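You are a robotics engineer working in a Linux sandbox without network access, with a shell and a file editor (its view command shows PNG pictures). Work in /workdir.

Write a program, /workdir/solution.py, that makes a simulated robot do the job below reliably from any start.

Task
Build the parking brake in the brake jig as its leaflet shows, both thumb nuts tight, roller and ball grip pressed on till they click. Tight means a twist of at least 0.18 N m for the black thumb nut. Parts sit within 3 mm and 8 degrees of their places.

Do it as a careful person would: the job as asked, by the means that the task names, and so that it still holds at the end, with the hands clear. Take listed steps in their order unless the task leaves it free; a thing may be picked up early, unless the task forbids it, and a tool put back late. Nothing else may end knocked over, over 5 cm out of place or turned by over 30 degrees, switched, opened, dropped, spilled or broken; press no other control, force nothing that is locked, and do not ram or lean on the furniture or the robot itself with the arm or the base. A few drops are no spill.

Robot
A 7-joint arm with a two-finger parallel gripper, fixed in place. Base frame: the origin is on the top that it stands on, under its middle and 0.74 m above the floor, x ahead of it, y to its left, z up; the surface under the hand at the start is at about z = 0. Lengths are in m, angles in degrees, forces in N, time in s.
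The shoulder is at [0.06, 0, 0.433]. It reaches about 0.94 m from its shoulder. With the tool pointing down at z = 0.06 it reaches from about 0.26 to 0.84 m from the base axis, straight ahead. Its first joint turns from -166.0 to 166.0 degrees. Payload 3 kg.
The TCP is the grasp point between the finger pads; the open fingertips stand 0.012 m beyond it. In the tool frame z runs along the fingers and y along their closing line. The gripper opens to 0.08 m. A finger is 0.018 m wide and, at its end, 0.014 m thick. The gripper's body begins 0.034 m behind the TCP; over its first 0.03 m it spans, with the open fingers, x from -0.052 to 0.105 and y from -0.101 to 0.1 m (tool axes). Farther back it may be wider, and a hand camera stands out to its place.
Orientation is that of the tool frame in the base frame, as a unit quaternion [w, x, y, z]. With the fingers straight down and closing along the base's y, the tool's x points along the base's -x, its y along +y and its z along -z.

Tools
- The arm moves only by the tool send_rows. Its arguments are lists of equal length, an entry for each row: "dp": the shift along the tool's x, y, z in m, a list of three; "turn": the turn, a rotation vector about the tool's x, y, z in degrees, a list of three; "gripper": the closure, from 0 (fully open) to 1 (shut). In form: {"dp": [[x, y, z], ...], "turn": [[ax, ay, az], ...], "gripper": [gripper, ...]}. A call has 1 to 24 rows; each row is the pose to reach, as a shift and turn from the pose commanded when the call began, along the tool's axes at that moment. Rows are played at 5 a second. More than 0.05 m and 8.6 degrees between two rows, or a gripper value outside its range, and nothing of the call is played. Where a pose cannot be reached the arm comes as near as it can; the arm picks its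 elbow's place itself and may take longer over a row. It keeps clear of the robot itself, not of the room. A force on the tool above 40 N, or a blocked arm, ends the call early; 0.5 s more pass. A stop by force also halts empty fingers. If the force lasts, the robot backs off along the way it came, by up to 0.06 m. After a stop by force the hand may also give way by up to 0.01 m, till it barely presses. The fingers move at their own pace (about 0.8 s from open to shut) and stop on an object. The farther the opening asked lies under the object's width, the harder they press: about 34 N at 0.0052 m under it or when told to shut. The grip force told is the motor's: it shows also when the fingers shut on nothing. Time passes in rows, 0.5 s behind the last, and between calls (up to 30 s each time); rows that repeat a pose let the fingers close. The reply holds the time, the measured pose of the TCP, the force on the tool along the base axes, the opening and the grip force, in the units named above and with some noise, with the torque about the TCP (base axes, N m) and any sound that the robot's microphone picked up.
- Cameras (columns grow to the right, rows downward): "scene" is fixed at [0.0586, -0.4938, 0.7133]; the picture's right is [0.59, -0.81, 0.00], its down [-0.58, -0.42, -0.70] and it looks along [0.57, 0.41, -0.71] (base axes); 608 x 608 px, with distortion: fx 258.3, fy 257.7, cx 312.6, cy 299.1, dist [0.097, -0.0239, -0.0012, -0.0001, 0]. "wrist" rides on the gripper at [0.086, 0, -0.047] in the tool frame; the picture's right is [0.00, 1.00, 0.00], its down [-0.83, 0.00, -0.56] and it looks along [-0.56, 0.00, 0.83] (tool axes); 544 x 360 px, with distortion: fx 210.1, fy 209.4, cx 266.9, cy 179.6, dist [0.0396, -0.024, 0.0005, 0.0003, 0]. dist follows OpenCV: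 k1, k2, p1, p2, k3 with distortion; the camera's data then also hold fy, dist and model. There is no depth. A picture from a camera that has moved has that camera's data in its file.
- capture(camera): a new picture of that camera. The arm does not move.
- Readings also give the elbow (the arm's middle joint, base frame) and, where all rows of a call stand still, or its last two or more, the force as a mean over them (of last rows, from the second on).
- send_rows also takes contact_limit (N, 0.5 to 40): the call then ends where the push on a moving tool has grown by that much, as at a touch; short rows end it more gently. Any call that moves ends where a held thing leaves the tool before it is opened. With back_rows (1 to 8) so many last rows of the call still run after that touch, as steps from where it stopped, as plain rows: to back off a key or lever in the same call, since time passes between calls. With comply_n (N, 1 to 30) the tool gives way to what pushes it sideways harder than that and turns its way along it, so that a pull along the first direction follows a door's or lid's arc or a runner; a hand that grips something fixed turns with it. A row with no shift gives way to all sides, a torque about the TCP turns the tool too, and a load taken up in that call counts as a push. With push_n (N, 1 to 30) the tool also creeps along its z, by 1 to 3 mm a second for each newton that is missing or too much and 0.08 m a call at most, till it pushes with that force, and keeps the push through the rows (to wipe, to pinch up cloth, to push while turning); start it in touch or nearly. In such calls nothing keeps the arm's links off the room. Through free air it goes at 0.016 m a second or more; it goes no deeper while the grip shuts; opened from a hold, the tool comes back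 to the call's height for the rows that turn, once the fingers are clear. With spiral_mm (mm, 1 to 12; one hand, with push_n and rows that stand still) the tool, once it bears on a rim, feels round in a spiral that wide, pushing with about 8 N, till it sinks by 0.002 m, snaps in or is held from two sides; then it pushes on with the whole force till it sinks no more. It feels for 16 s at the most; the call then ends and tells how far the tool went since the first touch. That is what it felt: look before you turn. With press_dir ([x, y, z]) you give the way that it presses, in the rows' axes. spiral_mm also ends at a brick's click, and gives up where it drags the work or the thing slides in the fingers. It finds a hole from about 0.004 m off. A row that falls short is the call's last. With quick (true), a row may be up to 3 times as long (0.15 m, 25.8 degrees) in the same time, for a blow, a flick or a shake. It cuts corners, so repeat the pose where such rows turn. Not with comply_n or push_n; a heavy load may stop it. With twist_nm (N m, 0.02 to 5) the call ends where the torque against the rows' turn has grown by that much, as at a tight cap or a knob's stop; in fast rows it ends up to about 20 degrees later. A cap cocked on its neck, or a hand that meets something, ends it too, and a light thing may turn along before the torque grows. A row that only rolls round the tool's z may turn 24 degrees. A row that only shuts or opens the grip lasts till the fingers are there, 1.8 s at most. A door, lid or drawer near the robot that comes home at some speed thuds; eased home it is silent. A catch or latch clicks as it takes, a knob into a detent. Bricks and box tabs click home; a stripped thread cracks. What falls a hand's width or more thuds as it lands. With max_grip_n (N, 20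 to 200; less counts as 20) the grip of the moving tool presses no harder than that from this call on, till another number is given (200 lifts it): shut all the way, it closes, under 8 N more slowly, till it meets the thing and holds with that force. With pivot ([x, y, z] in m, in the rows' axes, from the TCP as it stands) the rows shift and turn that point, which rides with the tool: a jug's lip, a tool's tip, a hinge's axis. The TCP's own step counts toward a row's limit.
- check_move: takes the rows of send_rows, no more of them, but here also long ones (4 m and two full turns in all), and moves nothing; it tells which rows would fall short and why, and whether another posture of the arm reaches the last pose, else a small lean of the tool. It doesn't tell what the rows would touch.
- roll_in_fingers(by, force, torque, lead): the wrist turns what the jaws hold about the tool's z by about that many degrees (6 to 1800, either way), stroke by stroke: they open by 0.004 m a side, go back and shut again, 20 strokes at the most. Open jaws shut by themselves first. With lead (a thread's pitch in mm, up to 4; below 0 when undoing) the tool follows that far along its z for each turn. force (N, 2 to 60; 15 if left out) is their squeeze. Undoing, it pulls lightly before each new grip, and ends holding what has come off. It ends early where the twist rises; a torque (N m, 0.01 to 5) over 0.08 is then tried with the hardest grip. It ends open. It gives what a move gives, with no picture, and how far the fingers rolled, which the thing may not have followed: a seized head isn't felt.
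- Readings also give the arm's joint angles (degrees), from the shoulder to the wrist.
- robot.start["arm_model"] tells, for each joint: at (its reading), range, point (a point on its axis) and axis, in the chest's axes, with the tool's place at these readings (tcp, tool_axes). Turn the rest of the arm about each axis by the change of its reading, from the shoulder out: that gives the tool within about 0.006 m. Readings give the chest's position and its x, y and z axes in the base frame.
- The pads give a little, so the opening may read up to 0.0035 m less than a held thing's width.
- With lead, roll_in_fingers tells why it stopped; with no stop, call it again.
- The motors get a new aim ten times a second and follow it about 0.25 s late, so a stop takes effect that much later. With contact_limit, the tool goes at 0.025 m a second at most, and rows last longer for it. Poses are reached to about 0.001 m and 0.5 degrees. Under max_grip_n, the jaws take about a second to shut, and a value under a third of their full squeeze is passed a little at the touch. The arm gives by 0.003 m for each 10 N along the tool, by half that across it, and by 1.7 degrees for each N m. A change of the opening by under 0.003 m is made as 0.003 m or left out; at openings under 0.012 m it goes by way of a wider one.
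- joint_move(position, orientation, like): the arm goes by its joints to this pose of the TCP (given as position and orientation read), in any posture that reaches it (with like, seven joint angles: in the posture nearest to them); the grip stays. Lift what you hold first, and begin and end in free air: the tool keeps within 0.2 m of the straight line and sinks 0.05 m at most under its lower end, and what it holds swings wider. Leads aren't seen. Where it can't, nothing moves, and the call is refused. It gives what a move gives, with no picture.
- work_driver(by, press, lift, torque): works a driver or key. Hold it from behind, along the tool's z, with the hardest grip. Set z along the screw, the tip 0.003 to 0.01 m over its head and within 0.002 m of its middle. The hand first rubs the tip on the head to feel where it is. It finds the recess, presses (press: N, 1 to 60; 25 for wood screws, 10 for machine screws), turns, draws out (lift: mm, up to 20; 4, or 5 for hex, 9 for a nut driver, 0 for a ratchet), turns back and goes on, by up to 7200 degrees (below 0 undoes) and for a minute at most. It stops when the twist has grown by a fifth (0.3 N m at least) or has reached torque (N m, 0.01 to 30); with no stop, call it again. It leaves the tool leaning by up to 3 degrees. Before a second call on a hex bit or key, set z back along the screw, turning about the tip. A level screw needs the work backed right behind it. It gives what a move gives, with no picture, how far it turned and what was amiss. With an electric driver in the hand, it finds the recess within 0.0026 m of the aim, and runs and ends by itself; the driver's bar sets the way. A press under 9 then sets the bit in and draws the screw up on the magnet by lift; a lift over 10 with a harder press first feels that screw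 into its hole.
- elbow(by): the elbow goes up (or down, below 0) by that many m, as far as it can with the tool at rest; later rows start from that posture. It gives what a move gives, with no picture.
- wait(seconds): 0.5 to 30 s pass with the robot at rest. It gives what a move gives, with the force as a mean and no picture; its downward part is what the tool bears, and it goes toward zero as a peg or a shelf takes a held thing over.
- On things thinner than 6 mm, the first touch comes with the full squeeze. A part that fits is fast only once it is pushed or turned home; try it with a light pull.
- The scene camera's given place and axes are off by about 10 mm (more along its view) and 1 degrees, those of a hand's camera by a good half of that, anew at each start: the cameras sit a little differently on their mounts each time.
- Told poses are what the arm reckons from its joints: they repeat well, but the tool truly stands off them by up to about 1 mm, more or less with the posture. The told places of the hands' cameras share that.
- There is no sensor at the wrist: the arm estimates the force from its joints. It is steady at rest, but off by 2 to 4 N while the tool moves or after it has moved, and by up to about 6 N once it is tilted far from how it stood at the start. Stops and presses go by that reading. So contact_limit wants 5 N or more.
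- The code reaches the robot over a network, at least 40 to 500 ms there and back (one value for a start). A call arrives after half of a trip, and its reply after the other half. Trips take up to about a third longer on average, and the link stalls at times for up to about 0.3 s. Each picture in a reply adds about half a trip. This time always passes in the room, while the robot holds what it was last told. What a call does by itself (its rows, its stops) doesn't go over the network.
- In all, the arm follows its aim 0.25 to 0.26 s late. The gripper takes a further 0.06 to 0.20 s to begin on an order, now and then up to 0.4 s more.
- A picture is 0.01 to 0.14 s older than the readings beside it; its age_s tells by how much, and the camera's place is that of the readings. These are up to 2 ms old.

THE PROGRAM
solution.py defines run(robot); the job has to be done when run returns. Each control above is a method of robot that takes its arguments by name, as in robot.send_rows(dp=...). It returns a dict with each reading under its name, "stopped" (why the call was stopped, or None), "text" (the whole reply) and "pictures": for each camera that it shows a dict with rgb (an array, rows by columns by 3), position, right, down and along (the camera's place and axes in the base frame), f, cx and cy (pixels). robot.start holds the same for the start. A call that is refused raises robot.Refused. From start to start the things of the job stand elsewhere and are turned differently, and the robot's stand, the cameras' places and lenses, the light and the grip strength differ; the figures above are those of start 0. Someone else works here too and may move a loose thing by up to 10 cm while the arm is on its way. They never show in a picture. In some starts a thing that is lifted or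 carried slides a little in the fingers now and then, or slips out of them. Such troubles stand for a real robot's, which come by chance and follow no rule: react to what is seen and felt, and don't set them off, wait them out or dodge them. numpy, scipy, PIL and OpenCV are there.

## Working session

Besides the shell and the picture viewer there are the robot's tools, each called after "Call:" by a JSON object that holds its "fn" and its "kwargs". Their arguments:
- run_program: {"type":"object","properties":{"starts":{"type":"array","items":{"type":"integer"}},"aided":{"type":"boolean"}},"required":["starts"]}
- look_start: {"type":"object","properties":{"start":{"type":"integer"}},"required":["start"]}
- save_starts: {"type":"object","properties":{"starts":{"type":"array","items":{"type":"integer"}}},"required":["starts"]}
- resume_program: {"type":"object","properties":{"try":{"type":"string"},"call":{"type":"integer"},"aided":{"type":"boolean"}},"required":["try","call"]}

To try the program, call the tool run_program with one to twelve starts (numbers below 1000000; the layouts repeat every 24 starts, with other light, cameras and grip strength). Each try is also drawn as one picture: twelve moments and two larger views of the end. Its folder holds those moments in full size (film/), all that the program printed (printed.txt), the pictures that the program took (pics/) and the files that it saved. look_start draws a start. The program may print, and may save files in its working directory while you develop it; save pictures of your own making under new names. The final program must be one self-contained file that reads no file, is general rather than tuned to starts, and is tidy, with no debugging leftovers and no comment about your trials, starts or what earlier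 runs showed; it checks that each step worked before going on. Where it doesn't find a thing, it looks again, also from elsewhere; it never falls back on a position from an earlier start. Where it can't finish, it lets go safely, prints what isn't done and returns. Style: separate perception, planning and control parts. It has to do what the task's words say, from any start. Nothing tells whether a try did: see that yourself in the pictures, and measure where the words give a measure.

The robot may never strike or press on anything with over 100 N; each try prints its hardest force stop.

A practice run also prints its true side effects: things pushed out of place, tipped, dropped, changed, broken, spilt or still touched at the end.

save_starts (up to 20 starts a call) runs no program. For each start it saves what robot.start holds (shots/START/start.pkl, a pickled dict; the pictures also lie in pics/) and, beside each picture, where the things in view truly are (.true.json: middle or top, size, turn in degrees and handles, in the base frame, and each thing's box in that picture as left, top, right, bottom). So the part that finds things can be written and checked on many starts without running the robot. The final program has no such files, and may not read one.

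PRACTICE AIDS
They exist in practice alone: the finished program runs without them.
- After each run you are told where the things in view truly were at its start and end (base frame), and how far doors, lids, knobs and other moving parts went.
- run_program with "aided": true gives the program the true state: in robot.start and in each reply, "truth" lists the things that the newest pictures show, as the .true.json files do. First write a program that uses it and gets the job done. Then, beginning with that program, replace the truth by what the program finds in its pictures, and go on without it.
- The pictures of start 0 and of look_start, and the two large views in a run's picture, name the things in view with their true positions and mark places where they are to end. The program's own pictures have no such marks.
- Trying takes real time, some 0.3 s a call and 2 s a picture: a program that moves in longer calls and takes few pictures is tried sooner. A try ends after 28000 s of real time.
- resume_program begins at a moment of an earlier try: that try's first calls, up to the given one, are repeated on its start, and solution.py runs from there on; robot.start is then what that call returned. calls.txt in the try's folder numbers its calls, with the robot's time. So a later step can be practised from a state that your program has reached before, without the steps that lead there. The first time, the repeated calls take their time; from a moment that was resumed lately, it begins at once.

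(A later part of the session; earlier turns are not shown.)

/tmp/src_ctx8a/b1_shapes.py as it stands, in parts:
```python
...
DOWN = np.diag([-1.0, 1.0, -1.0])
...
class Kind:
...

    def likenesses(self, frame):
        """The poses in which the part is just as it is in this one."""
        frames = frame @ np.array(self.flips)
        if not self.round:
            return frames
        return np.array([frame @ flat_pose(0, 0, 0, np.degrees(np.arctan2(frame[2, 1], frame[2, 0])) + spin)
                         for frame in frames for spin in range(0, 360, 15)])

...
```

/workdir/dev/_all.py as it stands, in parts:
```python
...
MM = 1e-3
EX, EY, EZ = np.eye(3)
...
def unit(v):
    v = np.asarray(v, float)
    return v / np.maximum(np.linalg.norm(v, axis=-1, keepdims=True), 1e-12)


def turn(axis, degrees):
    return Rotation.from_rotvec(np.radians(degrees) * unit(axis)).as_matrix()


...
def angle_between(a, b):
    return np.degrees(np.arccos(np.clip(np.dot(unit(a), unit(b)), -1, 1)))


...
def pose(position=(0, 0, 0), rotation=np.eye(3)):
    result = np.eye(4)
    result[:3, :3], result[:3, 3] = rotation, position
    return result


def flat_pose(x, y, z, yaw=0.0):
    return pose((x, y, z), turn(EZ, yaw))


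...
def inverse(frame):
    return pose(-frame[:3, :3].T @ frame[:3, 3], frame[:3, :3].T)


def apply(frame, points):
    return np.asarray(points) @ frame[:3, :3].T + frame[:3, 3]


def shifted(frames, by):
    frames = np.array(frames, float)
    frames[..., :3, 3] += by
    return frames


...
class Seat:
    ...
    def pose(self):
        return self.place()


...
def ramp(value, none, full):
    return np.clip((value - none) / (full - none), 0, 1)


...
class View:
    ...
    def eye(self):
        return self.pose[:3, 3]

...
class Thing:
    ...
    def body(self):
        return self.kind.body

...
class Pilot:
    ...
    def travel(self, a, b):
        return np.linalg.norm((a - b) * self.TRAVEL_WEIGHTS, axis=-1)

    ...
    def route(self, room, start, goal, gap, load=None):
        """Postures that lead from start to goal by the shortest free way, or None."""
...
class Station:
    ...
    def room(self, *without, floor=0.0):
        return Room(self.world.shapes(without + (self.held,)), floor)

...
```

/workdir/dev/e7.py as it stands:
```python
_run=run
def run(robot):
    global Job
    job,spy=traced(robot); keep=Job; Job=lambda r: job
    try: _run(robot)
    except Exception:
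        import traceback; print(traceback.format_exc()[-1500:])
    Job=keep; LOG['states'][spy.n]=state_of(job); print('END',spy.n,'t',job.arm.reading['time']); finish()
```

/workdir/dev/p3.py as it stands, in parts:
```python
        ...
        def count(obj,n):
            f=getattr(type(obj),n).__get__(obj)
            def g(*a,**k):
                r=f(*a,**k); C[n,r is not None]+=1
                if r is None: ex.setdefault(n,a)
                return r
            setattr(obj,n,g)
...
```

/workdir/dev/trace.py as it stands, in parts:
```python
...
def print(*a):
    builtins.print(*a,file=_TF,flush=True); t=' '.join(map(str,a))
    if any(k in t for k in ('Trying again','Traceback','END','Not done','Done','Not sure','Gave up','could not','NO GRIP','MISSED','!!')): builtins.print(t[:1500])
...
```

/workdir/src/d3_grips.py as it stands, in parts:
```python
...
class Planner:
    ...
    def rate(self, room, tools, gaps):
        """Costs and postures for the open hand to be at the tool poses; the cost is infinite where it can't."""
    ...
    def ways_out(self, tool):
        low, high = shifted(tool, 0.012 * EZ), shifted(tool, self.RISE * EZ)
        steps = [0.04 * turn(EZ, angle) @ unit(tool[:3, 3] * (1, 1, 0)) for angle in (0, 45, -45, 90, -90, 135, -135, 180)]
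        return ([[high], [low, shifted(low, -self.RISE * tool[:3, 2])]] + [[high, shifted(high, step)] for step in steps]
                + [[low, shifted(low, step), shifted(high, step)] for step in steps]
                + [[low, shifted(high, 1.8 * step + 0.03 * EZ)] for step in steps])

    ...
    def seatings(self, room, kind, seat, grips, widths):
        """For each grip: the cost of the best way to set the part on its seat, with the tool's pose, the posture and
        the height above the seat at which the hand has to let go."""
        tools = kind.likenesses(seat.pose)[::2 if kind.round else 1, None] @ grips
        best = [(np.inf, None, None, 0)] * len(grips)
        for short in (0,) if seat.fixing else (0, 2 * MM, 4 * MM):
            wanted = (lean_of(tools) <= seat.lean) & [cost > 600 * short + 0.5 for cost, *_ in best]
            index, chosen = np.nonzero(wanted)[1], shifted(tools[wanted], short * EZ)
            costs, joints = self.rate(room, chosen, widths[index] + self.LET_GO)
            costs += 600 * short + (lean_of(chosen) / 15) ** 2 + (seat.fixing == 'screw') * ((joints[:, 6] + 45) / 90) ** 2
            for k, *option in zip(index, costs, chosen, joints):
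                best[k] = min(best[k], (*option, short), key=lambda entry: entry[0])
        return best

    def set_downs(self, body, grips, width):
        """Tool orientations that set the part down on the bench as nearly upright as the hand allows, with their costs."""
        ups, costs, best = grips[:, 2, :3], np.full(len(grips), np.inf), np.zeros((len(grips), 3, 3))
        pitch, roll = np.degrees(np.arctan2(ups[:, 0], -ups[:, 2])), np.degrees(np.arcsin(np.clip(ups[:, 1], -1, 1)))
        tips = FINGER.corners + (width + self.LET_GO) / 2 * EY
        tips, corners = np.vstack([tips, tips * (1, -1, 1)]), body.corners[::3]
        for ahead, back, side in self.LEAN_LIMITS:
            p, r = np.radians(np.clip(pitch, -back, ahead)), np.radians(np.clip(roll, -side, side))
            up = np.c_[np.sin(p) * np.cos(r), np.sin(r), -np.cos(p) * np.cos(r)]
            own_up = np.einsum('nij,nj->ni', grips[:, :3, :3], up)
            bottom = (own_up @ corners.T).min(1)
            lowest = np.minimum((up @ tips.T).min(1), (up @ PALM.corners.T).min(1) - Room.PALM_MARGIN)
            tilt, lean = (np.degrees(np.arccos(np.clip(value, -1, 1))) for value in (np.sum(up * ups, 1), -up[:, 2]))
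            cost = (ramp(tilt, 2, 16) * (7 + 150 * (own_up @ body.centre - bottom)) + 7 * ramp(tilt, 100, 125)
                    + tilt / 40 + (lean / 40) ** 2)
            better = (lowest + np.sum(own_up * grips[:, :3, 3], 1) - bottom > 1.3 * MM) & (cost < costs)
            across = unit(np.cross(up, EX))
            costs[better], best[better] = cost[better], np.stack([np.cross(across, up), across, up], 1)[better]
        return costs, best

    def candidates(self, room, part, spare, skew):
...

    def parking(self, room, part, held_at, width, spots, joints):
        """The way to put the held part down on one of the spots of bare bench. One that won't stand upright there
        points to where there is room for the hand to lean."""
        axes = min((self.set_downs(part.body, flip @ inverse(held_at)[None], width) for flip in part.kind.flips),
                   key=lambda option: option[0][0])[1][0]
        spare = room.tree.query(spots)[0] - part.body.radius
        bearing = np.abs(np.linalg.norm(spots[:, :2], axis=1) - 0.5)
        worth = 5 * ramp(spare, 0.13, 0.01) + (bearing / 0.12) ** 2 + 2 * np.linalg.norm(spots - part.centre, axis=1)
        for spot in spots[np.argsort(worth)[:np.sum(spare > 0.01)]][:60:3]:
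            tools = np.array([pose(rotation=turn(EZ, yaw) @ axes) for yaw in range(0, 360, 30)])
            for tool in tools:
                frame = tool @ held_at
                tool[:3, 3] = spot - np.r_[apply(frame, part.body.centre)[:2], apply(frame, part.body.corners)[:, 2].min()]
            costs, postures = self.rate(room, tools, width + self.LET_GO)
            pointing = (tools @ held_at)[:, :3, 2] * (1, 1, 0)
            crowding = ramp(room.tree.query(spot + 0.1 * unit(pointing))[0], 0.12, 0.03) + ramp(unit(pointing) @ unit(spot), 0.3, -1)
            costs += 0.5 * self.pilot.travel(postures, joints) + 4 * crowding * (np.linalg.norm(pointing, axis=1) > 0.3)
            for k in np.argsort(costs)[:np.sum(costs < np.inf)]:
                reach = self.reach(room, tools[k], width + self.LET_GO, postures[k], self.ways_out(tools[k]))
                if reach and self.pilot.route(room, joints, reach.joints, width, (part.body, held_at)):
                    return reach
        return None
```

```bash
cd /workdir && python3 - <<'E'
def sub(p,a,b):
    s=open(p).read(); assert s.count(a)>=1,(p,a); open(p,'w').write(s.replace(a,b,1))
sub('src/b1_shapes.py','''    def likenesses(self, frame):''','''    def likenesses(self, frame, step=15):''')
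sub('src/b1_shapes.py',"for spin in range(0, 360, 15)])","for spin in range(0, 360, step)])")
p='src/d3_grips.py'
sub(p,"tools = kind.likenesses(seat.pose)[::2 if kind.round else 1, None] @ grips","tools = kind.likenesses(seat.pose, 30 if len(grips) > 1 else 5)[:, None] @ grips")
sub(p,'''        """Tool orientations that set the part down on the bench as nearly upright as the hand allows, with their costs."""
        ups, costs, best = grips[:, 2, :3], np.full(len(grips), np.inf), np.zeros((len(grips), 3, 3))''','''        """Tool poses over the origin that set the part down as nearly upright as the hand allows, with their costs.
        Where the hand reaches lower than the part, that has to drop the rest of the way."""
        ups, costs, best = grips[:, 2, :3], np.full(len(grips), np.inf), np.tile(np.eye(4), (len(grips), 1, 1))''')
sub(p,'''            cost = (ramp(tilt, 2, 16) * (7 + 150 * (own_up @ body.centre - bottom)) + 7 * ramp(tilt, 100, 125)
                    + tilt / 40 + (lean / 40) ** 2)
            better = (lowest + np.sum(own_up * grips[:, :3, 3], 1) - bottom > 1.3 * MM) & (cost < costs)
            across = unit(np.cross(up, EX))
            costs[better], best[better] = cost[better], np.stack([np.cross(across, up), across, up], 1)[better]
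        return costs, best
''','''            height = np.sum(own_up * grips[:, :3, 3], 1) - bottom
            drop = np.maximum(1.3 * MM - lowest - height, 0)
            cost = (ramp(tilt, 2, 16) * (7 + 150 * (own_up @ body.centre - bottom)) + 7 * ramp(tilt, 100, 125)
                    + tilt / 40 + (lean / 40) ** 2 + 2 * drop / MM)
            better, across = cost < costs, unit(np.cross(up, EX))
            best[better, :3, :3] = np.stack([np.cross(across, up), across, up], 1)[better]
            costs[better], best[better, 2, 3] = cost[better], (height + drop)[better]
        return costs, best
''')
s=open(p).read(); a=s.index('    def parking(')
s=s[:a]+'''    def parking(self, room, part, held_at, width, spots, joints):
        """The way to put the held part down on one of the spots of bare bench. One that won't stand upright there
        points to where the hand can lean over its top, to stand it up next time."""
        options = [self.set_downs(part.body, flip @ inverse(held_at)[None], width) for flip in part.kind.flips]
        tool = min(options, key=lambda option: option[0][0])[1][0]
        frame, spins = tool @ held_at, np.array([flat_pose(0, 0, 0, yaw) for yaw in range(0, 360, 30)])
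        tool = shifted(tool, -apply(frame, part.body.centre) * (1, 1, 0))
        lying = 12 < angle_between(frame[:3, 2], EZ) < 168
        leaning = pose(0.02 * EZ, turn(EZ, np.degrees(np.arctan2(frame[1, 2], frame[0, 2]))) @ turn(EY, 50) @ DOWN)
        spare = room.tree.query(spots)[0] - part.body.radius
        bearing = np.abs(np.linalg.norm(spots[:, :2], axis=1) - 0.5)
        worth = 5 * ramp(spare, 0.13, 0.01) + (bearing / 0.12) ** 2 + 2 * np.linalg.norm(spots - part.centre, axis=1)
        for spot in spots[np.argsort(worth)[:np.sum(spare > 0.01)]][:60:3]:
            tools = shifted(spins @ tool, spot)
            costs, postures = self.rate(room, tools, width + self.LET_GO)
            costs += 0.5 * self.pilot.travel(postures, joints)
            if lying:
                costs += 1.5 * np.minimum(self.rate(room, shifted(spins @ leaning, spot), 0.04)[0], 8)
            for k in np.argsort(costs)[:np.sum(costs < np.inf)]:
                reach = self.reach(room, tools[k], width + self.LET_GO, postures[k], self.ways_out(tools[k]))
                if reach and self.pilot.route(room, joints, reach.joints, width, (part.body, held_at)):
                    return reach
        return None
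'''
open(p,'w').write(s)
E
cd dev; pkill -f p1.py; export OMP_NUM_THREADS=1; (python3 p1.py 31 35 34 24 > /tmp/p1a.txt 2>&1 &) ; sleep 2; timeout 570 python3 p1.py 37 44 45 46 47 > /tmp/p1b.txt 2>&1; cat > short.py <<'E'
import sys,re
for l in sys.stdin: print(re.sub(r' \w+\[\d+>0 c[01]\.\d\]','.',l.rstrip()))
E
cat /tmp/p1a.txt /tmp/p1b.txt | python3 short.py
```

```text
31(7): roll(TW49>P40 t0) shoe(0>P0 t0) |. bush[10>10 c1.2]... link(30>P25 t5) link[10w2>10 c2.3] coll(30>P28 t2). coll[10>10 c1.9] cove[16w2>20 c4.3] thum(26>P20 t50) thum(10w2>P28 t52) thum(10>P25 t75) thum(10>P25 t75).. ball(10w2>P0 t70) ball(52>P28 t2). t52
35(11): bush(10>P10 t0) bush(0>P0 t0) roll(19>P62 t8) shoe(13>P0 t0) |... leve[0w2>0 c0.5]...... thum(20w2>P20 t0).. ball(31w2>P25 t94) ball(52>P28 t2). t63
34(10): bush(0>P0 t0) thum(10>P10 t0) shoe(17>P20 t0) | moun[10w2>0 c1.5]. bush(5>P0 t0)... link(40w2>P25 t15) link[10>10 c2.1] coll[20w3>20 c6.0] coll[10w2>10 c2.6] cove(33>P25 t5). thum(10>P10 t0).. roll(39>P42 t8) roll[10>10 c2.0] ball(15>P17 t78) ball(52>P28 t2). t60
24(0): bush(0>P0 t0) roll(50>P40 t0) thum(0>P0 t0) |.... shoe[0>0 c2.0] link(20w2>P20 t0) link[10>10 c2.1] coll[20w2>20 c3.5] coll[10>10 c1.9] cove(34>P25 t5)... roll[10>10 c2.0] ball(11>P62 t8). t61
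37(13): ball(18>P25 t85) bush(0>P0 t0) thum(0>P0 t0) | moun[10>10 c4.0] bush(30>P30 t0).......... roll(0>P0 t90) roll(50>P40 t0). ball(52>P28 t2). t60
44(20): shoe(10>P10 t0) | moun[20w2>20 c8.8].... link(30w2>P25 t5) link[10>10 c2.1] coll[20>20 c3.6] coll[10>10 c1.8] cove(34>P25 t5). thum(TW30w2>P30 t0).. roll(3>P0 t90) roll(50>P40 t0) roll[10>10 c1.9] ball(15>P0 t80) ball(52>P28 t2). t57
45(21): bush(12>P10 t0) |.... shoe[0w2>0 c2.4].. coll[20>20 c6.0]... roll(2>P0 t90) roll(50>P40 t0). ball(34>P62 t8). t66
46(22): bush(0>P0 t0) bush(0>P0 t0) thum(0>P0 t0) |... leve[0w2>0 c0.4]... coll[10>10 c2.1]... roll(1>P0 t90) roll(50>P40 t0). ball(2>P25 t75) ball(52>P28 t2). t79
47(23): ball(51>P28 t2) roll(1>P0 t90) shoe(10>P0 t0) | moun[5w2>15 c9.4]. bush(1w2>P50 t0)......... roll(50>P40 t0).. t75
```

```bash
cd /workdir && python3 - <<'E'
p='src/d3_grips.py'
s=open(p).read(); a=s.index('        for spot in spots[np.argsort(worth)')
s=s[:a]+'''        chosen = np.argsort(worth + 100 * (spare < 0.01))[:75:3]
        places = (np.array([pose(spot) for spot in spots[chosen]])[:, None] @ spins).reshape(-1, 4, 4)
        tools = places @ tool
        costs, postures = self.rate(room, tools, width + self.LET_GO)
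        costs += 0.5 * self.pilot.travel(postures, joints) + np.repeat(worth[chosen], len(spins))
        if lying:
            costs += 1.5 * np.minimum(self.rate(room, places @ leaning, 0.04)[0], 8)
        for k in np.argsort(costs)[:np.sum(costs < np.inf)][:60]:
            reach = self.reach(room, tools[k], width + self.LET_GO, postures[k], self.ways_out(tools[k]))
            if reach and self.pilot.route(room, joints, reach.joints, width, (part.body, held_at)):
                return reach
        return None
'''
open(p,'w').write(s)
E
cd dev; export OMP_NUM_THREADS=1; (python3 p1.py 31  > /tmp/p1a.txt 2>&1 &) ; sleep 2; timeout 570 python3 p1.py 41 > /tmp/p1b.txt 2>&1; sleep 5; cat /tmp/p1a.txt /tmp/p1b.txt | python3 short.py; cd ..; dev/mk.sh dev/trace.py dev/e7.py
```

```text
31(7): roll(TW49>P40 t0) shoe(0>P0 t0) |. bush[10>10 c1.2]... link(30>P25 t5) link[10w2>10 c2.3] coll(30>P28 t2). coll[10>10 c1.9] cove[16w2>20 c4.3] thum(26>P20 t50) thum(TW50>P35 t5)... ball(10w2>P0 t70) ball(52>P28 t2). t64
41(17): thum(10>P10 t0) thum(0>P0 t0) shoe(18>P0 t0) |... leve[19w2>10 c2.2]. link(20w2>P20 t0). coll[20>20 c3.4] coll[10>10 c1.9] cove[24>20s2 c6.8].. roll(0>P0 t90) roll(50>P40 t0) roll[10>10 c1.4] ball(43w2>P40 t0). t73
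```

Call:
{"fn": "run_program", "kwargs": {"starts": [96,97,98,99,100,101,102,103,104,105,106,107], "aided": true}}

```text
start 96: the program did not end by itself; ended at 93 s after 56 calls; force stops 0; side effects: none; picture: runs/022_start96/film.png
truly, at the start (base frame, m): studded brake mount middle [0.484, 0.183, 0.035], turned -57.0 degrees; flanged bronze bush middle [0.389, 0.17, 0.007], turned 21.0 degrees; white nylon collar middle [0.207, -0.09, 0.024], turned -134.0 degrees; flanged bronze bush middle [0.404, 0.047, 0.021], turned -63.0 degrees; white nylon collar middle [0.246, -0.128, 0.024], turned -134.0 degrees; long blue brake lever middle [0.621, -0.039, 0.018], turned 77.0 degrees; silver shoe arm middle [0.513, 0.039, 0.033], turned -166.0 degrees; orange toggle link middle [0.136, -0.16, 0.022], turned -134.0 degrees; grey brake cover middle [0.186, -0.209, 0.021], turned -134.0 degrees; black thumb nut middle [0.351, -0.091, 0.022], turned 147.0 degrees; black thumb nut middle [0.108, -0.291, 0.008], turned 74.0 degrees; red ball grip middle [0.405, -0.202, 0.015], turned -130.0 degrees; fluted shoe roller middle [0.328, -0.009, 0.025], turned -125.0 degrees; second brake kitting board middle [0.221, -0.202, 0.012], turned -134.0 degrees; brake leaflet middle [0.661, -0.277, 0.133], turned -137.0 degrees; blue-sealed bearing middle [0.078, -0.438, 0.022], turned -135.0 degrees
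truly, at the end (base frame, m): studded brake mount middle [0.484, 0.183, 0.035], turned -57.0 degrees; flanged bronze bush middle [0.389, 0.17, 0.007], turned 21.0 degrees; white nylon collar middle [0.207, -0.09, 0.024], turned -134.0 degrees; flanged bronze bush middle [0.404, 0.047, 0.021], turned -63.0 degrees; white nylon collar middle [0.246, -0.128, 0.024], turned -134.0 degrees; long blue brake lever middle [0.621, -0.039, 0.018], turned 77.0 degrees; silver shoe arm middle [0.513, 0.039, 0.033], turned -166.0 degrees; orange toggle link middle [0.136, -0.16, 0.022], turned -134.0 degrees; grey brake cover middle [0.186, -0.209, 0.021], turned -134.0 degrees; black thumb nut middle [0.351, -0.091, 0.022], turned 147.0 degrees; black thumb nut middle [0.108, -0.291, 0.008], turned 74.0 degrees; red ball grip middle [0.405, -0.202, 0.015], turned -130.0 degrees; fluted shoe roller middle [0.328, -0.009, 0.025], turned -125.0 degrees; first brake kitting board middle [0.549, 0.099, 0.012], turned -140.0 degrees; second brake kitting board middle [0.221, -0.202, 0.012], turned -134.0 degrees

start 97: the program did not end by itself; ended at 205 s after 96 calls; force stops 0; side effects: none; picture: runs/022_start97/film.png
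truly, at the start (base frame, m): studded brake mount middle [0.568, 0.365, 0.035], turned 30.0 degrees; flanged bronze bush middle [0.469, 0.202, 0.017], turned -137.0 degrees; white nylon collar middle [0.243, -0.051, 0.024], turned -135.0 degrees; flanged bronze bush middle [0.466, 0.334, 0.017], turned 12.0 degrees; white nylon collar middle [0.282, -0.09, 0.024], turned -135.0 degrees; long blue brake lever middle [0.546, 0.112, 0.018], turned -51.0 degrees; silver shoe arm middle [0.612, 0.229, 0.04], turned 50.0 degrees; orange toggle link middle [0.171, -0.12, 0.022], turned -135.0 degrees; grey brake cover middle [0.221, -0.17, 0.021], turned -135.0 degrees; black thumb nut middle [0.171, -0.255, 0.008], turned 150.0 degrees; black thumb nut middle [0.333, -0.196, 0.018], turned -122.0 degrees; red ball grip middle [0.112, -0.266, 0.015], turned 12.0 degrees; fluted shoe roller middle [0.384, -0.011, 0.025], turned -76.0 degrees; brake leaflet middle [0.61, -0.208, 0.133], turned -137.0 degrees; first brake kitting board middle [0.528, 0.291, 0.012], turned -156.0 degrees; second brake kitting board middle [0.256, -0.163, 0.012], turned -135.0 degrees
truly, at the end (base frame, m): studded brake mount middle [0.568, 0.365, 0.035], turned 30.0 degrees; flanged bronze bush middle [0.469, 0.202, 0.017], turned -137.0 degrees; white nylon collar middle [0.243, -0.051, 0.024], turned -135.0 degrees; flanged bronze bush middle [0.466, 0.334, 0.017], turned 12.0 degrees; white nylon collar middle [0.282, -0.09, 0.024], turned -135.0 degrees; long blue brake lever middle [0.546, 0.112, 0.018], turned -51.0 degrees; silver shoe arm middle [0.612, 0.229, 0.04], turned 50.0 degrees; orange toggle link middle [0.171, -0.12, 0.022], turned -135.0 degrees; grey brake cover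 middle [0.221, -0.17, 0.021], turned -135.0 degrees; black thumb nut middle [0.171, -0.255, 0.008], turned 150.0 degrees; black thumb nut middle [0.333, -0.196, 0.018], turned -122.0 degrees; red ball grip middle [0.112, -0.266, 0.015], turned 12.0 degrees; fluted shoe roller middle [0.384, -0.011, 0.025], turned -76.0 degrees; second brake kitting board middle [0.256, -0.163, 0.012], turned -135.0 degrees; blue-sealed bearing middle [0.113, -0.403, 0.022], turned -135.0 degrees; gold axle spacer middle [0.064, -0.354, 0.022], turned -135.0 degrees

start 98: the program did not end by itself; ended at 190 s after 83 calls; force stops 0; side effects: none; picture: runs/022_start98/film.png
truly, at the start (base frame, m): studded brake mount middle [0.264, 0.155, 0.03], turned 172.0 degrees; flanged bronze bush middle [0.524, -0.152, 0.021], turned 175.0 degrees; white nylon collar middle [0.495, -0.273, 0.024], turned -77.0 degrees; flanged bronze bush middle [0.582, -0.097, 0.021], turned 38.0 degrees; white nylon collar middle [0.548, -0.261, 0.024], turned -77.0 degrees; long blue brake lever middle [0.406, -0.103, 0.026], turned 90.0 degrees; silver shoe arm middle [0.37, 0.214, 0.04], turned 147.0 degrees; orange toggle link middle [0.516, -0.371, 0.022], turned -77.0 degrees; grey brake cover middle [0.584, -0.355, 0.021], turned -77.0 degrees; black thumb nut middle [0.488, -0.039, 0.022], turned 26.0 degrees; black thumb nut middle [0.79, -0.114, 0.008], turned -69.0 degrees; red ball grip middle [0.668, -0.259, 0.025], turned -30.0 degrees; fluted shoe roller middle [0.596, -0.283, 0.021], turned 116.0 degrees; first brake kitting board middle [0.365, 0.085, 0.012], turned -38.0 degrees; brake leaflet middle [0.696, 0.14, 0.133], turned -44.0 degrees
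truly, at the end (base frame, m): studded brake mount middle [0.264, 0.155, 0.03], turned 172.0 degrees; flanged bronze bush middle [0.524, -0.152, 0.021], turned 175.0 degrees; white nylon collar middle [0.495, -0.273, 0.024], turned -77.0 degrees; flanged bronze bush middle [0.582, -0.097, 0.021], turned 38.0 degrees; white nylon collar middle [0.548, -0.261, 0.024], turned -77.0 degrees; long blue brake lever middle [0.406, -0.103, 0.026], turned 90.0 degrees; orange toggle link middle [0.516, -0.371, 0.022], turned -77.0 degrees; grey brake cover middle [0.584, -0.355, 0.021], turned -77.0 degrees; black thumb nut middle [0.488, -0.039, 0.022], turned 26.0 degrees; black thumb nut middle [0.79, -0.114, 0.008], turned -69.0 degrees; red ball grip middle [0.668, -0.259, 0.025], turned -30.0 degrees; fluted shoe roller middle [0.596, -0.283, 0.021], turned 116.0 degrees; first brake kitting board middle [0.365, 0.085, 0.012], turned -38.0 degrees; second brake kitting board middle [0.596, -0.321, 0.012], turned -77.0 degrees; brake leaflet middle [0.696, 0.14, 0.133], turned -44.0 degrees

start 99: the program ran to its end; ended at 2888 s after 1053 calls; force stops 0; side effects: none; picture: runs/022_start99/film.png
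truly, at the start (base frame, m): studded brake mount middle [0.219, 0.279, 0.035], turned -85.0 degrees; flanged bronze bush middle [0.494, 0.191, 0.021], turned -90.0 degrees; white nylon collar middle [0.645, 0.155, 0.024], turned 5.0 degrees; flanged bronze bush middle [0.418, 0.243, 0.021], turned 18.0 degrees; long blue brake lever middle [0.333, 0.324, 0.022], turned 100.0 degrees; silver shoe arm middle [0.352, 0.051, 0.01], turned -178.0 degrees; orange toggle link middle [0.745, 0.162, 0.022], turned 5.0 degrees; grey brake cover middle [0.739, 0.232, 0.021], turned 5.0 degrees; black thumb nut middle [0.404, 0.423, 0.008], turned -15.0 degrees; black thumb nut middle [0.789, 0.292, 0.018], turned 92.0 degrees; red ball grip middle [0.5, 0.247, 0.029], turned 148.0 degrees; fluted shoe roller middle [0.661, 0.265, 0.021], turned 16.0 degrees; brake leaflet middle [0.477, 0.586, 0.133], turned -4.0 degrees; first brake kitting board middle [0.257, 0.198, 0.012], turned 7.0 degrees
truly, at the end (base frame, m): studded brake mount middle [0.49, 0.258, 0.039], turned -2.0 degrees; long blue brake lever middle [0.436, 0.262, 0.037], turned 140.0 degrees; silver shoe arm middle [0.523, 0.205, 0.048], turned -80.0 degrees; orange toggle link middle [0.504, 0.211, 0.039], turned -30.0 degrees; grey brake cover middle [0.489, 0.232, 0.049], turned -3.0 degrees; black thumb nut middle [0.461, 0.241, 0.06], turned -59.0 degrees; black thumb nut middle [0.517, 0.239, 0.06], turned 68.0 degrees; red ball grip middle [0.389, 0.301, 0.054], turned -127.0 degrees; fluted shoe roller middle [0.53, 0.168, 0.058], turned 170.0 degrees; brake leaflet middle [0.477, 0.586, 0.133], turned -4.0 degrees; first brake kitting board middle [0.257, 0.198, 0.012], turned 7.0 degrees
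Trying again: the grip on the bush missed.
    MISSED bush score 0.00/0.00  err[ 4.25 50.28 -0.55] tilt 0/0
Trying again: the arm was stopped on its way.
Trying again: the arm was stopped on its way.
Trying again: the hand caught on something.
Not sure that these still sit right: link.
END 1053 t 2887.7
!! cpu 301

start 100: the program did not end by itself; ended at 109 s after 63 calls; force stops 0; side effects: none; picture: runs/022_start100/film.png
truly, at the start (base frame, m): studded brake mount middle [0.666, 0.244, 0.032], turned 83.0 degrees; flanged bronze bush middle [0.629, 0.141, 0.017], turned -123.0 degrees; white nylon collar middle [0.235, -0.058, 0.024], turned -135.0 degrees; flanged bronze bush middle [0.444, 0.246, 0.007], turned -9.0 degrees; white nylon collar middle [0.274, -0.097, 0.024], turned -135.0 degrees; long blue brake lever middle [0.448, -0.103, 0.012], turned -132.0 degrees; silver shoe arm middle [0.537, -0.039, 0.031], turned -65.0 degrees; orange toggle link middle [0.163, -0.127, 0.022], turned -135.0 degrees; grey brake cover middle [0.212, -0.177, 0.021], turned -135.0 degrees; black thumb nut middle [0.12, -0.212, 0.008], turned 168.0 degrees; black thumb nut middle [0.394, -0.055, 0.022], turned 78.0 degrees; red ball grip middle [0.288, -0.257, 0.025], turned -150.0 degrees; fluted shoe roller middle [0.388, -0.278, 0.011], turned 105.0 degrees; first brake kitting board middle [0.624, 0.108, 0.012], turned -143.0 degrees
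truly, at the end (base frame, m): studded brake mount middle [0.666, 0.244, 0.032], turned 83.0 degrees; flanged bronze bush middle [0.629, 0.141, 0.017], turned -123.0 degrees; white nylon collar middle [0.235, -0.058, 0.024], turned -135.0 degrees; flanged bronze bush middle [0.444, 0.246, 0.007], turned -9.0 degrees; white nylon collar middle [0.274, -0.097, 0.024], turned -135.0 degrees; long blue brake lever middle [0.448, -0.103, 0.012], turned -132.0 degrees; silver shoe arm middle [0.537, -0.039, 0.031], turned -65.0 degrees; orange toggle link middle [0.163, -0.127, 0.022], turned -135.0 degrees; grey brake cover middle [0.212, -0.177, 0.021], turned -135.0 degrees; black thumb nut middle [0.12, -0.212, 0.008], turned 168.0 degrees; black thumb nut middle [0.394, -0.055, 0.022], turned 78.0 degrees; red ball grip middle [0.288, -0.257, 0.025], turned -150.0 degrees; fluted shoe roller middle [0.388, -0.278, 0.011], turned 105.0 degrees; second brake kitting board middle [0.247, -0.17, 0.012], turned -135.0 degrees; gold axle spacer middle [0.064, -0.354, 0.022], turned -135.0 degrees; blue-sealed bearing middle [0.113, -0.403, 0.022], turned -135.0 degrees

start 101: the program ran to its end; ended at 2564 s after 868 calls; force stops 0; side effects: none; picture: runs/022_start101/film.png
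truly, at the start (base frame, m): studded brake mount middle [0.269, 0.283, 0.033], turned 146.0 degrees; flanged bronze bush middle [0.202, -0.127, 0.021], turned 3.0 degrees; white nylon collar middle [0.144, -0.277, 0.024], turned -108.0 degrees; flanged bronze bush middle [0.3, 0.084, 0.017], turned 69.0 degrees; white nylon collar middle [0.196, -0.294, 0.024], turned -108.0 degrees; long blue brake lever middle [0.415, 0.012, 0.012], turned -162.0 degrees; silver shoe arm middle [0.259, -0.095, 0.037], turned 65.0 degrees; orange toggle link middle [0.111, -0.372, 0.022], turned -108.0 degrees; grey brake cover middle [0.178, -0.393, 0.021], turned -108.0 degrees; black thumb nut middle [0.393, -0.466, 0.008], turned -35.0 degrees; black thumb nut middle [0.441, -0.331, 0.008], turned -80.0 degrees; red ball grip middle [0.237, -0.357, 0.025], turned 137.0 degrees; fluted shoe roller middle [0.421, -0.093, 0.011], turned -115.0 degrees; brake leaflet middle [0.64, -0.126, 0.133], turned -84.0 degrees; first brake kitting board middle [0.324, 0.146, 0.012], turned -112.0 degrees
truly, at the end (base frame, m): studded brake mount middle [0.308, -0.141, 0.039], turned -90.0 degrees; white nylon collar middle [0.29, -0.169, 0.041], turned -44.0 degrees; white nylon collar middle [0.291, -0.113, 0.041], turned -95.0 degrees; long blue brake lever middle [0.312, -0.087, 0.037], turned 50.0 degrees; silver shoe arm middle [0.257, -0.175, 0.048], turned -170.0 degrees; orange toggle link middle [0.262, -0.156, 0.039], turned 63.0 degrees; grey brake cover middle [0.241, -0.119, 0.017], turned -94.0 degrees; black thumb nut middle [0.393, -0.466, 0.008], turned -35.0 degrees; black thumb nut middle [0.441, -0.331, 0.008], turned -80.0 degrees; red ball grip middle [0.237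, -0.357, 0.025], turned 137.0 degrees; fluted shoe roller middle [0.421, -0.093, 0.011], turned -115.0 degrees; brake leaflet middle [0.64, -0.126, 0.133], turned -84.0 degrees; first brake kitting board middle [0.324, 0.146, 0.012], turned -112.0 degrees
Trying again: the arm was stopped on its way.
Trying again: something lies where the bush was to be put down.
Trying again: the arm was stopped on its way.
Trying again: the arm was stopped on its way.
    NO GRIP
Trying again: the hand has no room to take the cover.
    NO GRIP
Trying again: the hand has no room to take the cover.
    NO GRIP
Trying again: the hand has no room to take the cover.
    NO GRIP
Trying again: the hand has no room to take the cover.
    NO GRIP
Trying again: the hand has no room to take the cover.
    NO GRIP
Trying again: the hand has no room to take the cover.
    NO GRIP
Trying again: the hand has no room to take the cover.
    NO GRIP
Trying again: the hand has no room to take the cover.
    NO GRIP
Trying again: the hand has no room to take the cover.
Gave up: too many tries failed. Not done: cover, thumb nut, thumb nut, roller, ball grip.
END 868 t 2563.5
!! cpu 543

start 102: the program ran to its end; ended at 2564 s after 979 calls; force stops 0; side effects: none; picture: runs/022_start102/film.png
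truly, at the start (base frame, m): studded brake mount middle [0.242, 0.087, 0.025], turned -35.0 degrees; flanged bronze bush middle [0.307, 0.378, 0.007], turned 66.0 degrees; white nylon collar middle [0.546, 0.205, 0.024], turned 0.0 degrees; flanged bronze bush middle [0.445, 0.241, 0.021], turned -39.0 degrees; white nylon collar middle [0.546, 0.26, 0.024], turned 0.0 degrees; long blue brake lever middle [0.112, 0.359, 0.026], turned 76.0 degrees; silver shoe arm middle [0.276, 0.453, 0.023], turned -16.0 degrees; orange toggle link middle [0.646, 0.203, 0.022], turned 0.0 degrees; grey brake cover middle [0.646, 0.273, 0.021], turned 0.0 degrees; black thumb nut middle [0.772, 0.344, 0.008], turned 29.0 degrees; black thumb nut middle [0.399, 0.409, 0.008], turned 38.0 degrees; red ball grip middle [0.456, 0.457, 0.015], turned -69.0 degrees; fluted shoe roller middle [0.351, 0.306, 0.025], turned -129.0 degrees; second brake kitting board middle [0.616, 0.293, 0.012], turned 0.0 degrees; first brake kitting board middle [0.195, 0.295, 0.012], turned 0.0 degrees
truly, at the end (base frame, m): studded brake mount middle [0.44, 0.307, 0.039], turned 0.0 degrees; long blue brake lever middle [0.387, 0.311, 0.037], turned 140.0 degrees; silver shoe arm middle [0.474, 0.256, 0.048], turned -80.0 degrees; orange toggle link middle [0.455, 0.26, 0.039], turned 153.0 degrees; grey brake cover middle [0.441, 0.281, 0.049], turned 0.0 degrees; black thumb nut middle [0.468, 0.289, 0.06], turned -36.0 degrees; black thumb nut middle [0.412, 0.289, 0.06], turned 91.0 degrees; red ball grip middle [0.34, 0.35, 0.054], turned 27.0 degrees; fluted shoe roller middle [0.48, 0.219, 0.058], turned -126.0 degrees; second brake kitting board middle [0.616, 0.293, 0.012], turned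 0.0 degrees; first brake kitting board middle [0.195, 0.295, 0.012], turned 0.0 degrees
Trying again: the hand caught on something.
    MISSED mount score 0.00/0.00  
Trying again: the thumb nut has moved.
    MISSED thumb nut score 0.01/0.00  err[ 3.19 58.23 -0.33] tilt 0/0
Done: the brake is built.
END 979 t 2563.6
!! cpu 281

start 103: the program ran to its end; ended at 4150 s after 1970 calls; force stops 0; side effects: none; picture: runs/022_start103/film.png
truly, at the start (base frame, m): studded brake mount middle [0.097, 0.372, 0.025], turned -25.0 degrees; flanged bronze bush middle [0.417, 0.569, 0.007], turned 111.0 degrees; white nylon collar middle [0.197, 0.147, 0.024], turned -88.0 degrees; flanged bronze bush middle [0.453, 0.484, 0.007], turned -109.0 degrees; white nylon collar middle [0.252, 0.149, 0.024], turned -88.0 degrees; long blue brake lever middle [0.336, 0.544, 0.03], turned 70.0 degrees; silver shoe arm middle [0.268, 0.374, 0.037], turned -59.0 degrees; orange toggle link middle [0.199, 0.047, 0.022], turned -88.0 degrees; grey brake cover middle [0.269, 0.05, 0.021], turned -88.0 degrees; black thumb nut middle [0.328, -0.029, 0.013], turned -175.0 degrees; black thumb nut middle [0.482, 0.377, 0.008], turned -177.0 degrees; red ball grip middle [0.309, -0.093, 0.015], turned 21.0 degrees; fluted shoe roller middle [0.327, 0.239, 0.025], turned 105.0 degrees; brake leaflet middle [0.617, 0.318, 0.133], turned -92.0 degrees; second brake kitting board middle [0.288, 0.081, 0.012], turned -88.0 degrees; blue-sealed bearing middle [0.365, -0.205, 0.022], turned -90.0 degrees
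truly, at the end (base frame, m): studded brake mount middle [0.308, 0.26, 0.039], turned -91.0 degrees; white nylon collar middle [0.197, 0.147, 0.024], turned -88.0 degrees; white nylon collar middle [0.252, 0.149, 0.024], turned -88.0 degrees; long blue brake lever middle [0.312, 0.315, 0.037], turned 50.0 degrees; silver shoe arm middle [0.256, 0.226, 0.048], turned -169.0 degrees; orange toggle link middle [0.199, 0.047, 0.022], turned -88.0 degrees; grey brake cover middle [0.269, 0.05, 0.021], turned -88.0 degrees; black thumb nut middle [0.328, -0.029, 0.013], turned -175.0 degrees; black thumb nut middle [0.482, 0.377, 0.008], turned -177.0 degrees; red ball grip middle [0.309, -0.093, 0.015], turned 21.0 degrees; fluted shoe roller middle [-0.044, 0.499, 0.023], turned -29.0 degrees; brake leaflet middle [0.617, 0.318, 0.133], turned -92.0 degrees; second brake kitting board middle [0.288, 0.081, 0.012], turned -88.0 degrees; blue-sealed bearing middle [0.365, -0.205, 0.022], turned -90.0 degrees
as not found.
    MISSED link score 0.00/0.00  err[-0.26 -0.2  -0.23] tilt 0/0
    MISSED link score 0.00/0.00  
    MISSED link score 0.00/0.00  err[-0.31 -0.06 -0.18] tilt 0/0
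    MISSED link score 0.00/0.00  
    MISSED link score 0.00/0.00  err[-0.3  -0.2  -0.36] tilt 0/0
    MISSED link score 0.00/0.00  
Trying again: the link was not found.
    MISSED link score 0.00/0.00  err[-0.22 -0.18 -0.31] tilt 0/0
    MISSED link score 0.00/0.00  
    MISSED link score 0.00/0.00  err[-0.14 -0.21 -0.36] tilt 0/0
    MISSED link score 0.00/0.00  
    MISSED link score 0.00/0.00  err[-0.2  -0.22 -0.31] tilt 0/0
    MISSED link score 0.00/0.00  
Trying again: the link was not found.
    MISSED link score 0.00/0.00  err[-0.18 -0.23 -0.38] tilt 0/0
    MISSED link score 0.00/0.00  
    MISSED link score 0.00/0.00  err[-0.2  -0.31 -0.35] tilt 0/0
    MISSED link score 0.00/0.00  
    MISSED link score 0.00/0.00  err[-0.36 -0.21 -0.26] tilt 0/0
    MISSED link score 0.00/0.00  
Trying again: the link was not found.
    MISSED link score 0.00/0.00  err[-0.3  -0.13 -0.13] tilt 0/0
    MISSED link score 0.00/0.00  
    MISSED link score 0.00/0.00  err[-0.19 -0.29 -0.4 ] tilt 0/0
    MISSED link score 0.00/0.00  
    MISSED link score 0.00/0.00  err[-0.35 -0.24 -0.43] tilt 0/0
    MISSED link score 0.00/0.00  
Trying again: the link was not found.
    MISSED link score 0.00/0.00  err[-0.19 -0.25 -0.34] tilt 0/0
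    MISSED link score 0.00/0.00  
    MISSED link score 0.00/0.00  err[-0.28 -0.24 -0.4 ] tilt 0/0
    MISSED link score 0.00/0.00  
    MISSED link score 0.00/0.00  err[-0.26 -0.2  -0.23] tilt 0/0
    MISSED link score 0.00/0.00  
Trying again: the link was not found.
    MISSED link score 0.00/0.00  err[-0.22 -0.25 -0.41] tilt 0/0
    MISSED link score 0.00/0.00  
    MISSED link score 0.00/0.00  err[-0.3  -0.19 -0.37] tilt 0/0
    MISSED link score 0.00/0.00  
    MISSED link score 0.00/0.00  err[-0.27 -0.18 -0.3 ] tilt 0/0
    MISSED link score 0.00/0.00  
Trying again: the link was not found.
    MISSED link score 0.00/0.00  err[-0.2  -0.24 -0.3 ] tilt 0/0
    MISSED link score 0.00/0.00  
    MISSED link score 0.00/0.00  err[-0.41 -0.16 -0.43] tilt 0/0
    MISSED link score 0.00/0.00  
    MISSED link score 0.00/0.00  err[-0.23 -0.26 -0.38] tilt 0/0
    MISSED link score 0.00/0.00  
Trying again: the link was not found.
Gave up: too many tries failed. Not done: link, collar, collar, cover, thumb nut, thumb nut, roller, ball grip.
END 1970 t 4150.4
!! cpu 473

start 104: the program ran to its end; ended at 2223 s after 821 calls; force stops 0; side effects: none; picture: runs/022_start104/film.png
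truly, at the start (base frame, m): studded brake mount middle [0.482, 0.299, 0.025], turned -145.0 degrees; flanged bronze bush middle [0.35, 0.215, 0.007], turned -137.0 degrees; white nylon collar middle [0.67, -0.054, 0.024], turned 12.0 degrees; flanged bronze bush middle [0.318, 0.01, 0.007], turned -59.0 degrees; white nylon collar middle [0.658, 0.0, 0.024], turned 12.0 degrees; long blue brake lever middle [0.249, 0.326, 0.012], turned -164.0 degrees; silver shoe arm middle [0.358, 0.084, 0.036], turned 50.0 degrees; orange toggle link middle [0.768, -0.036, 0.022], turned 12.0 degrees; grey brake cover middle [0.753, 0.033, 0.021], turned 12.0 degrees; black thumb nut middle [0.48, 0.134, 0.022], turned 7.0 degrees; black thumb nut middle [0.579, 0.263, 0.008], turned 15.0 degrees; red ball grip middle [0.836, 0.103, 0.017], turned 163.0 degrees; fluted shoe roller middle [0.411, 0.153, 0.025], turned 172.0 degrees
truly, at the end (base frame, m): studded brake mount middle [0.49, 0.158, 0.039], turned -2.0 degrees; white nylon collar middle [0.461, 0.141, 0.041], turned -83.0 degrees; long blue brake lever middle [0.436, 0.163, 0.037], turned 139.0 degrees; silver shoe arm middle [0.523, 0.105, 0.048], turned -80.0 degrees; orange toggle link middle [0.504, 0.111, 0.039], turned -29.0 degrees; grey brake cover middle [0.489, 0.131, 0.049], turned -2.0 degrees; black thumb nut middle [0.461, 0.141, 0.06], turned 23.0 degrees; black thumb nut middle [0.517, 0.139, 0.06], turned -63.0 degrees; red ball grip middle [0.389, 0.203, 0.054], turned 176.0 degrees; fluted shoe roller middle [0.53, 0.068, 0.058], turned -71.0 degrees
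Done: the brake is built.
END 821 t 2223.3
!! cpu 231

start 105: the program ran to its end; ended at 3757 s after 1828 calls; force stops 0; side effects: none; picture: runs/022_start105/film.png
truly, at the start (base frame, m): studded brake mount middle [0.092, 0.51, 0.025], turned 18.0 degrees; flanged bronze bush middle [0.366, 0.477, 0.017], turned -107.0 degrees; white nylon collar middle [0.172, 0.064, 0.024], turned -82.0 degrees; flanged bronze bush middle [0.25, 0.259, 0.021], turned 74.0 degrees; white nylon collar middle [0.226, 0.072, 0.024], turned -82.0 degrees; long blue brake lever middle [0.46, 0.504, 0.017], turned -57.0 degrees; silver shoe arm middle [0.299, 0.358, 0.037], turned 108.0 degrees; orange toggle link middle [0.184, -0.036, 0.022], turned -82.0 degrees; grey brake cover middle [0.254, -0.026, 0.021], turned -82.0 degrees; black thumb nut middle [0.451, 0.265, 0.008], turned 51.0 degrees; black thumb nut middle [0.321, 0.233, 0.022], turned -178.0 degrees; red ball grip middle [0.313, 0.099, 0.025], turned -76.0 degrees; fluted shoe roller middle [0.123, 0.312, 0.011], turned 15.0 degrees; first brake kitting board middle [0.304, 0.534, 0.012], turned -93.0 degrees
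truly, at the end (base frame, m): studded brake mount middle [0.308, 0.26, 0.039], turned -90.0 degrees; white nylon collar middle [0.172, 0.064, 0.024], turned -82.0 degrees; white nylon collar middle [0.226, 0.072, 0.024], turned -82.0 degrees; long blue brake lever middle [0.312, 0.313, 0.037], turned 50.0 degrees; silver shoe arm middle [0.255, 0.226, 0.048], turned -170.0 degrees; orange toggle link middle [0.184, -0.036, 0.022], turned -82.0 degrees; grey brake cover middle [0.254, -0.026, 0.021], turned -82.0 degrees; black thumb nut middle [0.451, 0.265, 0.008], turned 51.0 degrees; black thumb nut middle [-0.044, 0.381, 0.008], turned -152.0 degrees; red ball grip middle [0.313, 0.099, 0.025], turned -76.0 degrees; fluted shoe roller middle [0.123, 0.312, 0.011], turned 15.0 degrees; first brake kitting board middle [0.304, 0.534, 0.012], turned -93.0 degrees
k was not found.
    MISSED link score 0.00/0.00  err[0.25 0.92 0.04] tilt 0/0
    MISSED link score 0.00/0.00  
    MISSED link score 0.00/0.00  err[ 0.39  0.87 -0.29] tilt 0/0
    MISSED link score 0.00/0.00  
    MISSED link score 0.00/0.00  err[ 0.28  0.84 -0.31] tilt 0/0
    MISSED link score 0.00/0.00  
Trying again: the link was not found.
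    MISSED link score 0.00/0.00  err[ 0.34  0.91 -0.25] tilt 0/0
    MISSED link score 0.00/0.00  
    MISSED link score 0.00/0.00  err[ 0.28  0.83 -0.32] tilt 0/0
    MISSED link score 0.00/0.00  
    MISSED link score 0.00/0.00  err[ 0.18  0.74 -0.66] tilt 0/0
    MISSED link score 0.00/0.00  
Trying again: the link was not found.
    MISSED link score 0.00/0.00  err[ 0.24  0.78 -0.61] tilt 0/0
    MISSED link score 0.00/0.00  
    MISSED link score 0.00/0.00  err[ 0.27  0.69 -0.79] tilt 0/0
    MISSED link score 0.00/0.00  
    MISSED link score 0.00/0.00  err[ 0.23  0.86 -0.22] tilt 0/0
    MISSED link score 0.00/0.00  
Trying again: the link was not found.
    MISSED link score 0.00/0.00  err[ 0.19  0.65 -0.81] tilt 0/0
    MISSED link score 0.00/0.00  
    MISSED link score 0.00/0.00  err[ 0.24  0.75 -0.12] tilt 0/0
    MISSED link score 0.00/0.00  
    MISSED link score 0.00/0.00  err[ 0.47  0.92 -0.22] tilt 0/0
    MISSED link score 0.00/0.00  
Trying again: the link was not found.
    MISSED link score 0.00/0.00  err[ 0.35  0.84 -0.24] tilt 0/0
    MISSED link score 0.00/0.00  
    MISSED link score 0.00/0.00  err[ 0.38  0.77 -0.12] tilt 0/0
    MISSED link score 0.00/0.00  
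    MISSED link score 0.00/0.00  err[ 0.43  0.86 -0.12] tilt 0/0
    MISSED link score 0.00/0.00  
Trying again: the link was not found.
    MISSED link score 0.00/0.00  err[ 0.33  0.83 -0.7 ] tilt 0/0
    MISSED link score 0.00/0.00  
    MISSED link score 0.00/0.00  err[ 0.21  0.78 -0.1 ] tilt 0/0
    MISSED link score 0.00/0.00  
    MISSED link score 0.00/0.00  err[ 0.17  0.82 -0.56] tilt 0/0
    MISSED link score 0.00/0.00  
Trying again: the link was not found.
    MISSED link score 0.00/0.00  err[ 0.25  0.75 -0.48] tilt 0/0
    MISSED link score 0.00/0.00  
    MISSED link score 0.00/0.00  err[ 0.35  0.74 -0.34] tilt 0/0
    MISSED link score 0.00/0.00  
    MISSED link score 0.00/0.00  err[ 0.41  0.93 -0.02] tilt 0/0
    MISSED link score 0.00/0.00  
Trying again: the link was not found.
Gave up: too many tries failed. Not done: link, collar, collar, cover, thumb nut, thumb nut, roller, ball grip.
END 1828 t 3756.8
!! cpu 423

start 106: the program did not end by itself; ended at 247 s after 116 calls; force stops 0; side effects: none; picture: runs/022_start106/film.png
truly, at the start (base frame, m): studded brake mount middle [0.44, 0.321, 0.031], turned -36.0 degrees; flanged bronze bush middle [0.398, -0.023, 0.021], turned 102.0 degrees; white nylon collar middle [0.185, -0.08, 0.024], turned -129.0 degrees; flanged bronze bush middle [0.445, -0.174, 0.007], turned -48.0 degrees; white nylon collar middle [0.227, -0.115, 0.024], turned -129.0 degrees; long blue brake lever middle [0.523, 0.12, 0.022], turned -42.0 degrees; silver shoe arm middle [0.381, 0.112, 0.027], turned -49.0 degrees; orange toggle link middle [0.12, -0.157, 0.022], turned -129.0 degrees; grey brake cover middle [0.175, -0.201, 0.021], turned -129.0 degrees; black thumb nut middle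 [0.287, 0.075, 0.008], turned -59.0 degrees; black thumb nut middle [0.348, -0.007, 0.022], turned -113.0 degrees; red ball grip middle [0.189, -0.343, 0.015], turned -61.0 degrees; fluted shoe roller middle [0.501, -0.165, 0.011], turned -67.0 degrees; brake leaflet middle [0.636, -0.281, 0.133], turned -141.0 degrees; second brake kitting board middle [0.209, -0.19, 0.012], turned -129.0 degrees
truly, at the end (base frame, m): studded brake mount middle [0.44, 0.321, 0.031], turned -36.0 degrees; flanged bronze bush middle [0.398, -0.023, 0.021], turned 102.0 degrees; white nylon collar middle [0.185, -0.08, 0.024], turned -129.0 degrees; flanged bronze bush middle [0.445, -0.174, 0.007], turned -48.0 degrees; white nylon collar middle [0.227, -0.115, 0.024], turned -129.0 degrees; long blue brake lever middle [0.523, 0.12, 0.022], turned -42.0 degrees; silver shoe arm middle [0.381, 0.112, 0.027], turned -49.0 degrees; orange toggle link middle [0.12, -0.157, 0.022], turned -129.0 degrees; grey brake cover middle [0.175, -0.201, 0.021], turned -129.0 degrees; black thumb nut middle [0.287, 0.075, 0.008], turned -59.0 degrees; black thumb nut middle [0.348, -0.007, 0.022], turned -113.0 degrees; red ball grip middle [0.189, -0.343, 0.015], turned -61.0 degrees; fluted shoe roller middle [0.501, -0.165, 0.011], turned -67.0 degrees; brake leaflet middle [0.636, -0.281, 0.133], turned -141.0 degrees; second brake kitting board middle [0.209, -0.19, 0.012], turned -129.0 degrees; first brake kitting board middle [0.461, 0.163, 0.012], turned -143.0 degrees

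start 107: the program ran to its end; ended at 3195 s after 1102 calls; force stops 0; side effects: none; picture: runs/022_start107/film.png
truly, at the start (base frame, m): studded brake mount middle [0.446, 0.342, 0.025], turned 155.0 degrees; flanged bronze bush middle [0.487, 0.169, 0.021], turned 144.0 degrees; white nylon collar middle [0.575, 0.107, 0.024], turned 0.0 degrees; flanged bronze bush middle [0.377, 0.165, 0.021], turned -80.0 degrees; white nylon collar middle [0.575, 0.162, 0.024], turned 0.0 degrees; long blue brake lever middle [0.211, 0.38, 0.012], turned 120.0 degrees; silver shoe arm middle [0.344, 0.08, 0.033], turned 106.0 degrees; orange toggle link middle [0.675, 0.105, 0.022], turned 0.0 degrees; grey brake cover middle [0.675, 0.175, 0.021], turned 0.0 degrees; black thumb nut middle [0.763, 0.174, 0.008], turned 2.0 degrees; black thumb nut middle [0.671, 0.291, 0.018], turned 119.0 degrees; red ball grip middle [0.62, 0.366, 0.017], turned -167.0 degrees; fluted shoe roller middle [0.451, 0.233, 0.025], turned 12.0 degrees; brake leaflet middle [0.42, 0.574, 0.133], turned 0.0 degrees; first brake kitting board middle [0.195, 0.195, 0.012], turned 0.0 degrees
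truly, at the end (base frame, m): studded brake mount middle [0.44, 0.208, 0.039], turned -2.0 degrees; white nylon collar middle [0.411, 0.191, 0.041], turned -112.0 degrees; long blue brake lever middle [0.386, 0.212, 0.037], turned 140.0 degrees; silver shoe arm middle [0.473, 0.155, 0.048], turned -79.0 degrees; orange toggle link middle [0.454, 0.161, 0.039], turned -29.0 degrees; grey brake cover middle [0.438, 0.182, 0.049], turned -2.0 degrees; black thumb nut middle [0.411, 0.191, 0.06], turned -111.0 degrees; black thumb nut middle [0.467, 0.189, 0.06], turned 24.0 degrees; red ball grip middle [0.338, 0.251, 0.054], turned -110.0 degrees; fluted shoe roller middle [0.48, 0.118, 0.058], turned 13.0 degrees; brake leaflet middle [0.42, 0.574, 0.133], turned 0.0 degrees; first brake kitting board middle [0.195, 0.195, 0.012], turned 0.0 degrees
    MISSED thumb nut score 0.00/0.00  
Trying again: the grip on the bush missed.
    MISSED bush score 0.00/0.00  err[ 10.24 -56.67   0.12] tilt 0/0
Trying again: the thumb nut has moved.
    MISSED thumb nut score 0.16/0.06  err[45.1  30.19 -3.08] tilt 168/0
    MISSED thumb nut score 0.11/0.03  
Done: the brake is built.
END 1102 t 3194.4
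!! cpu 301
```

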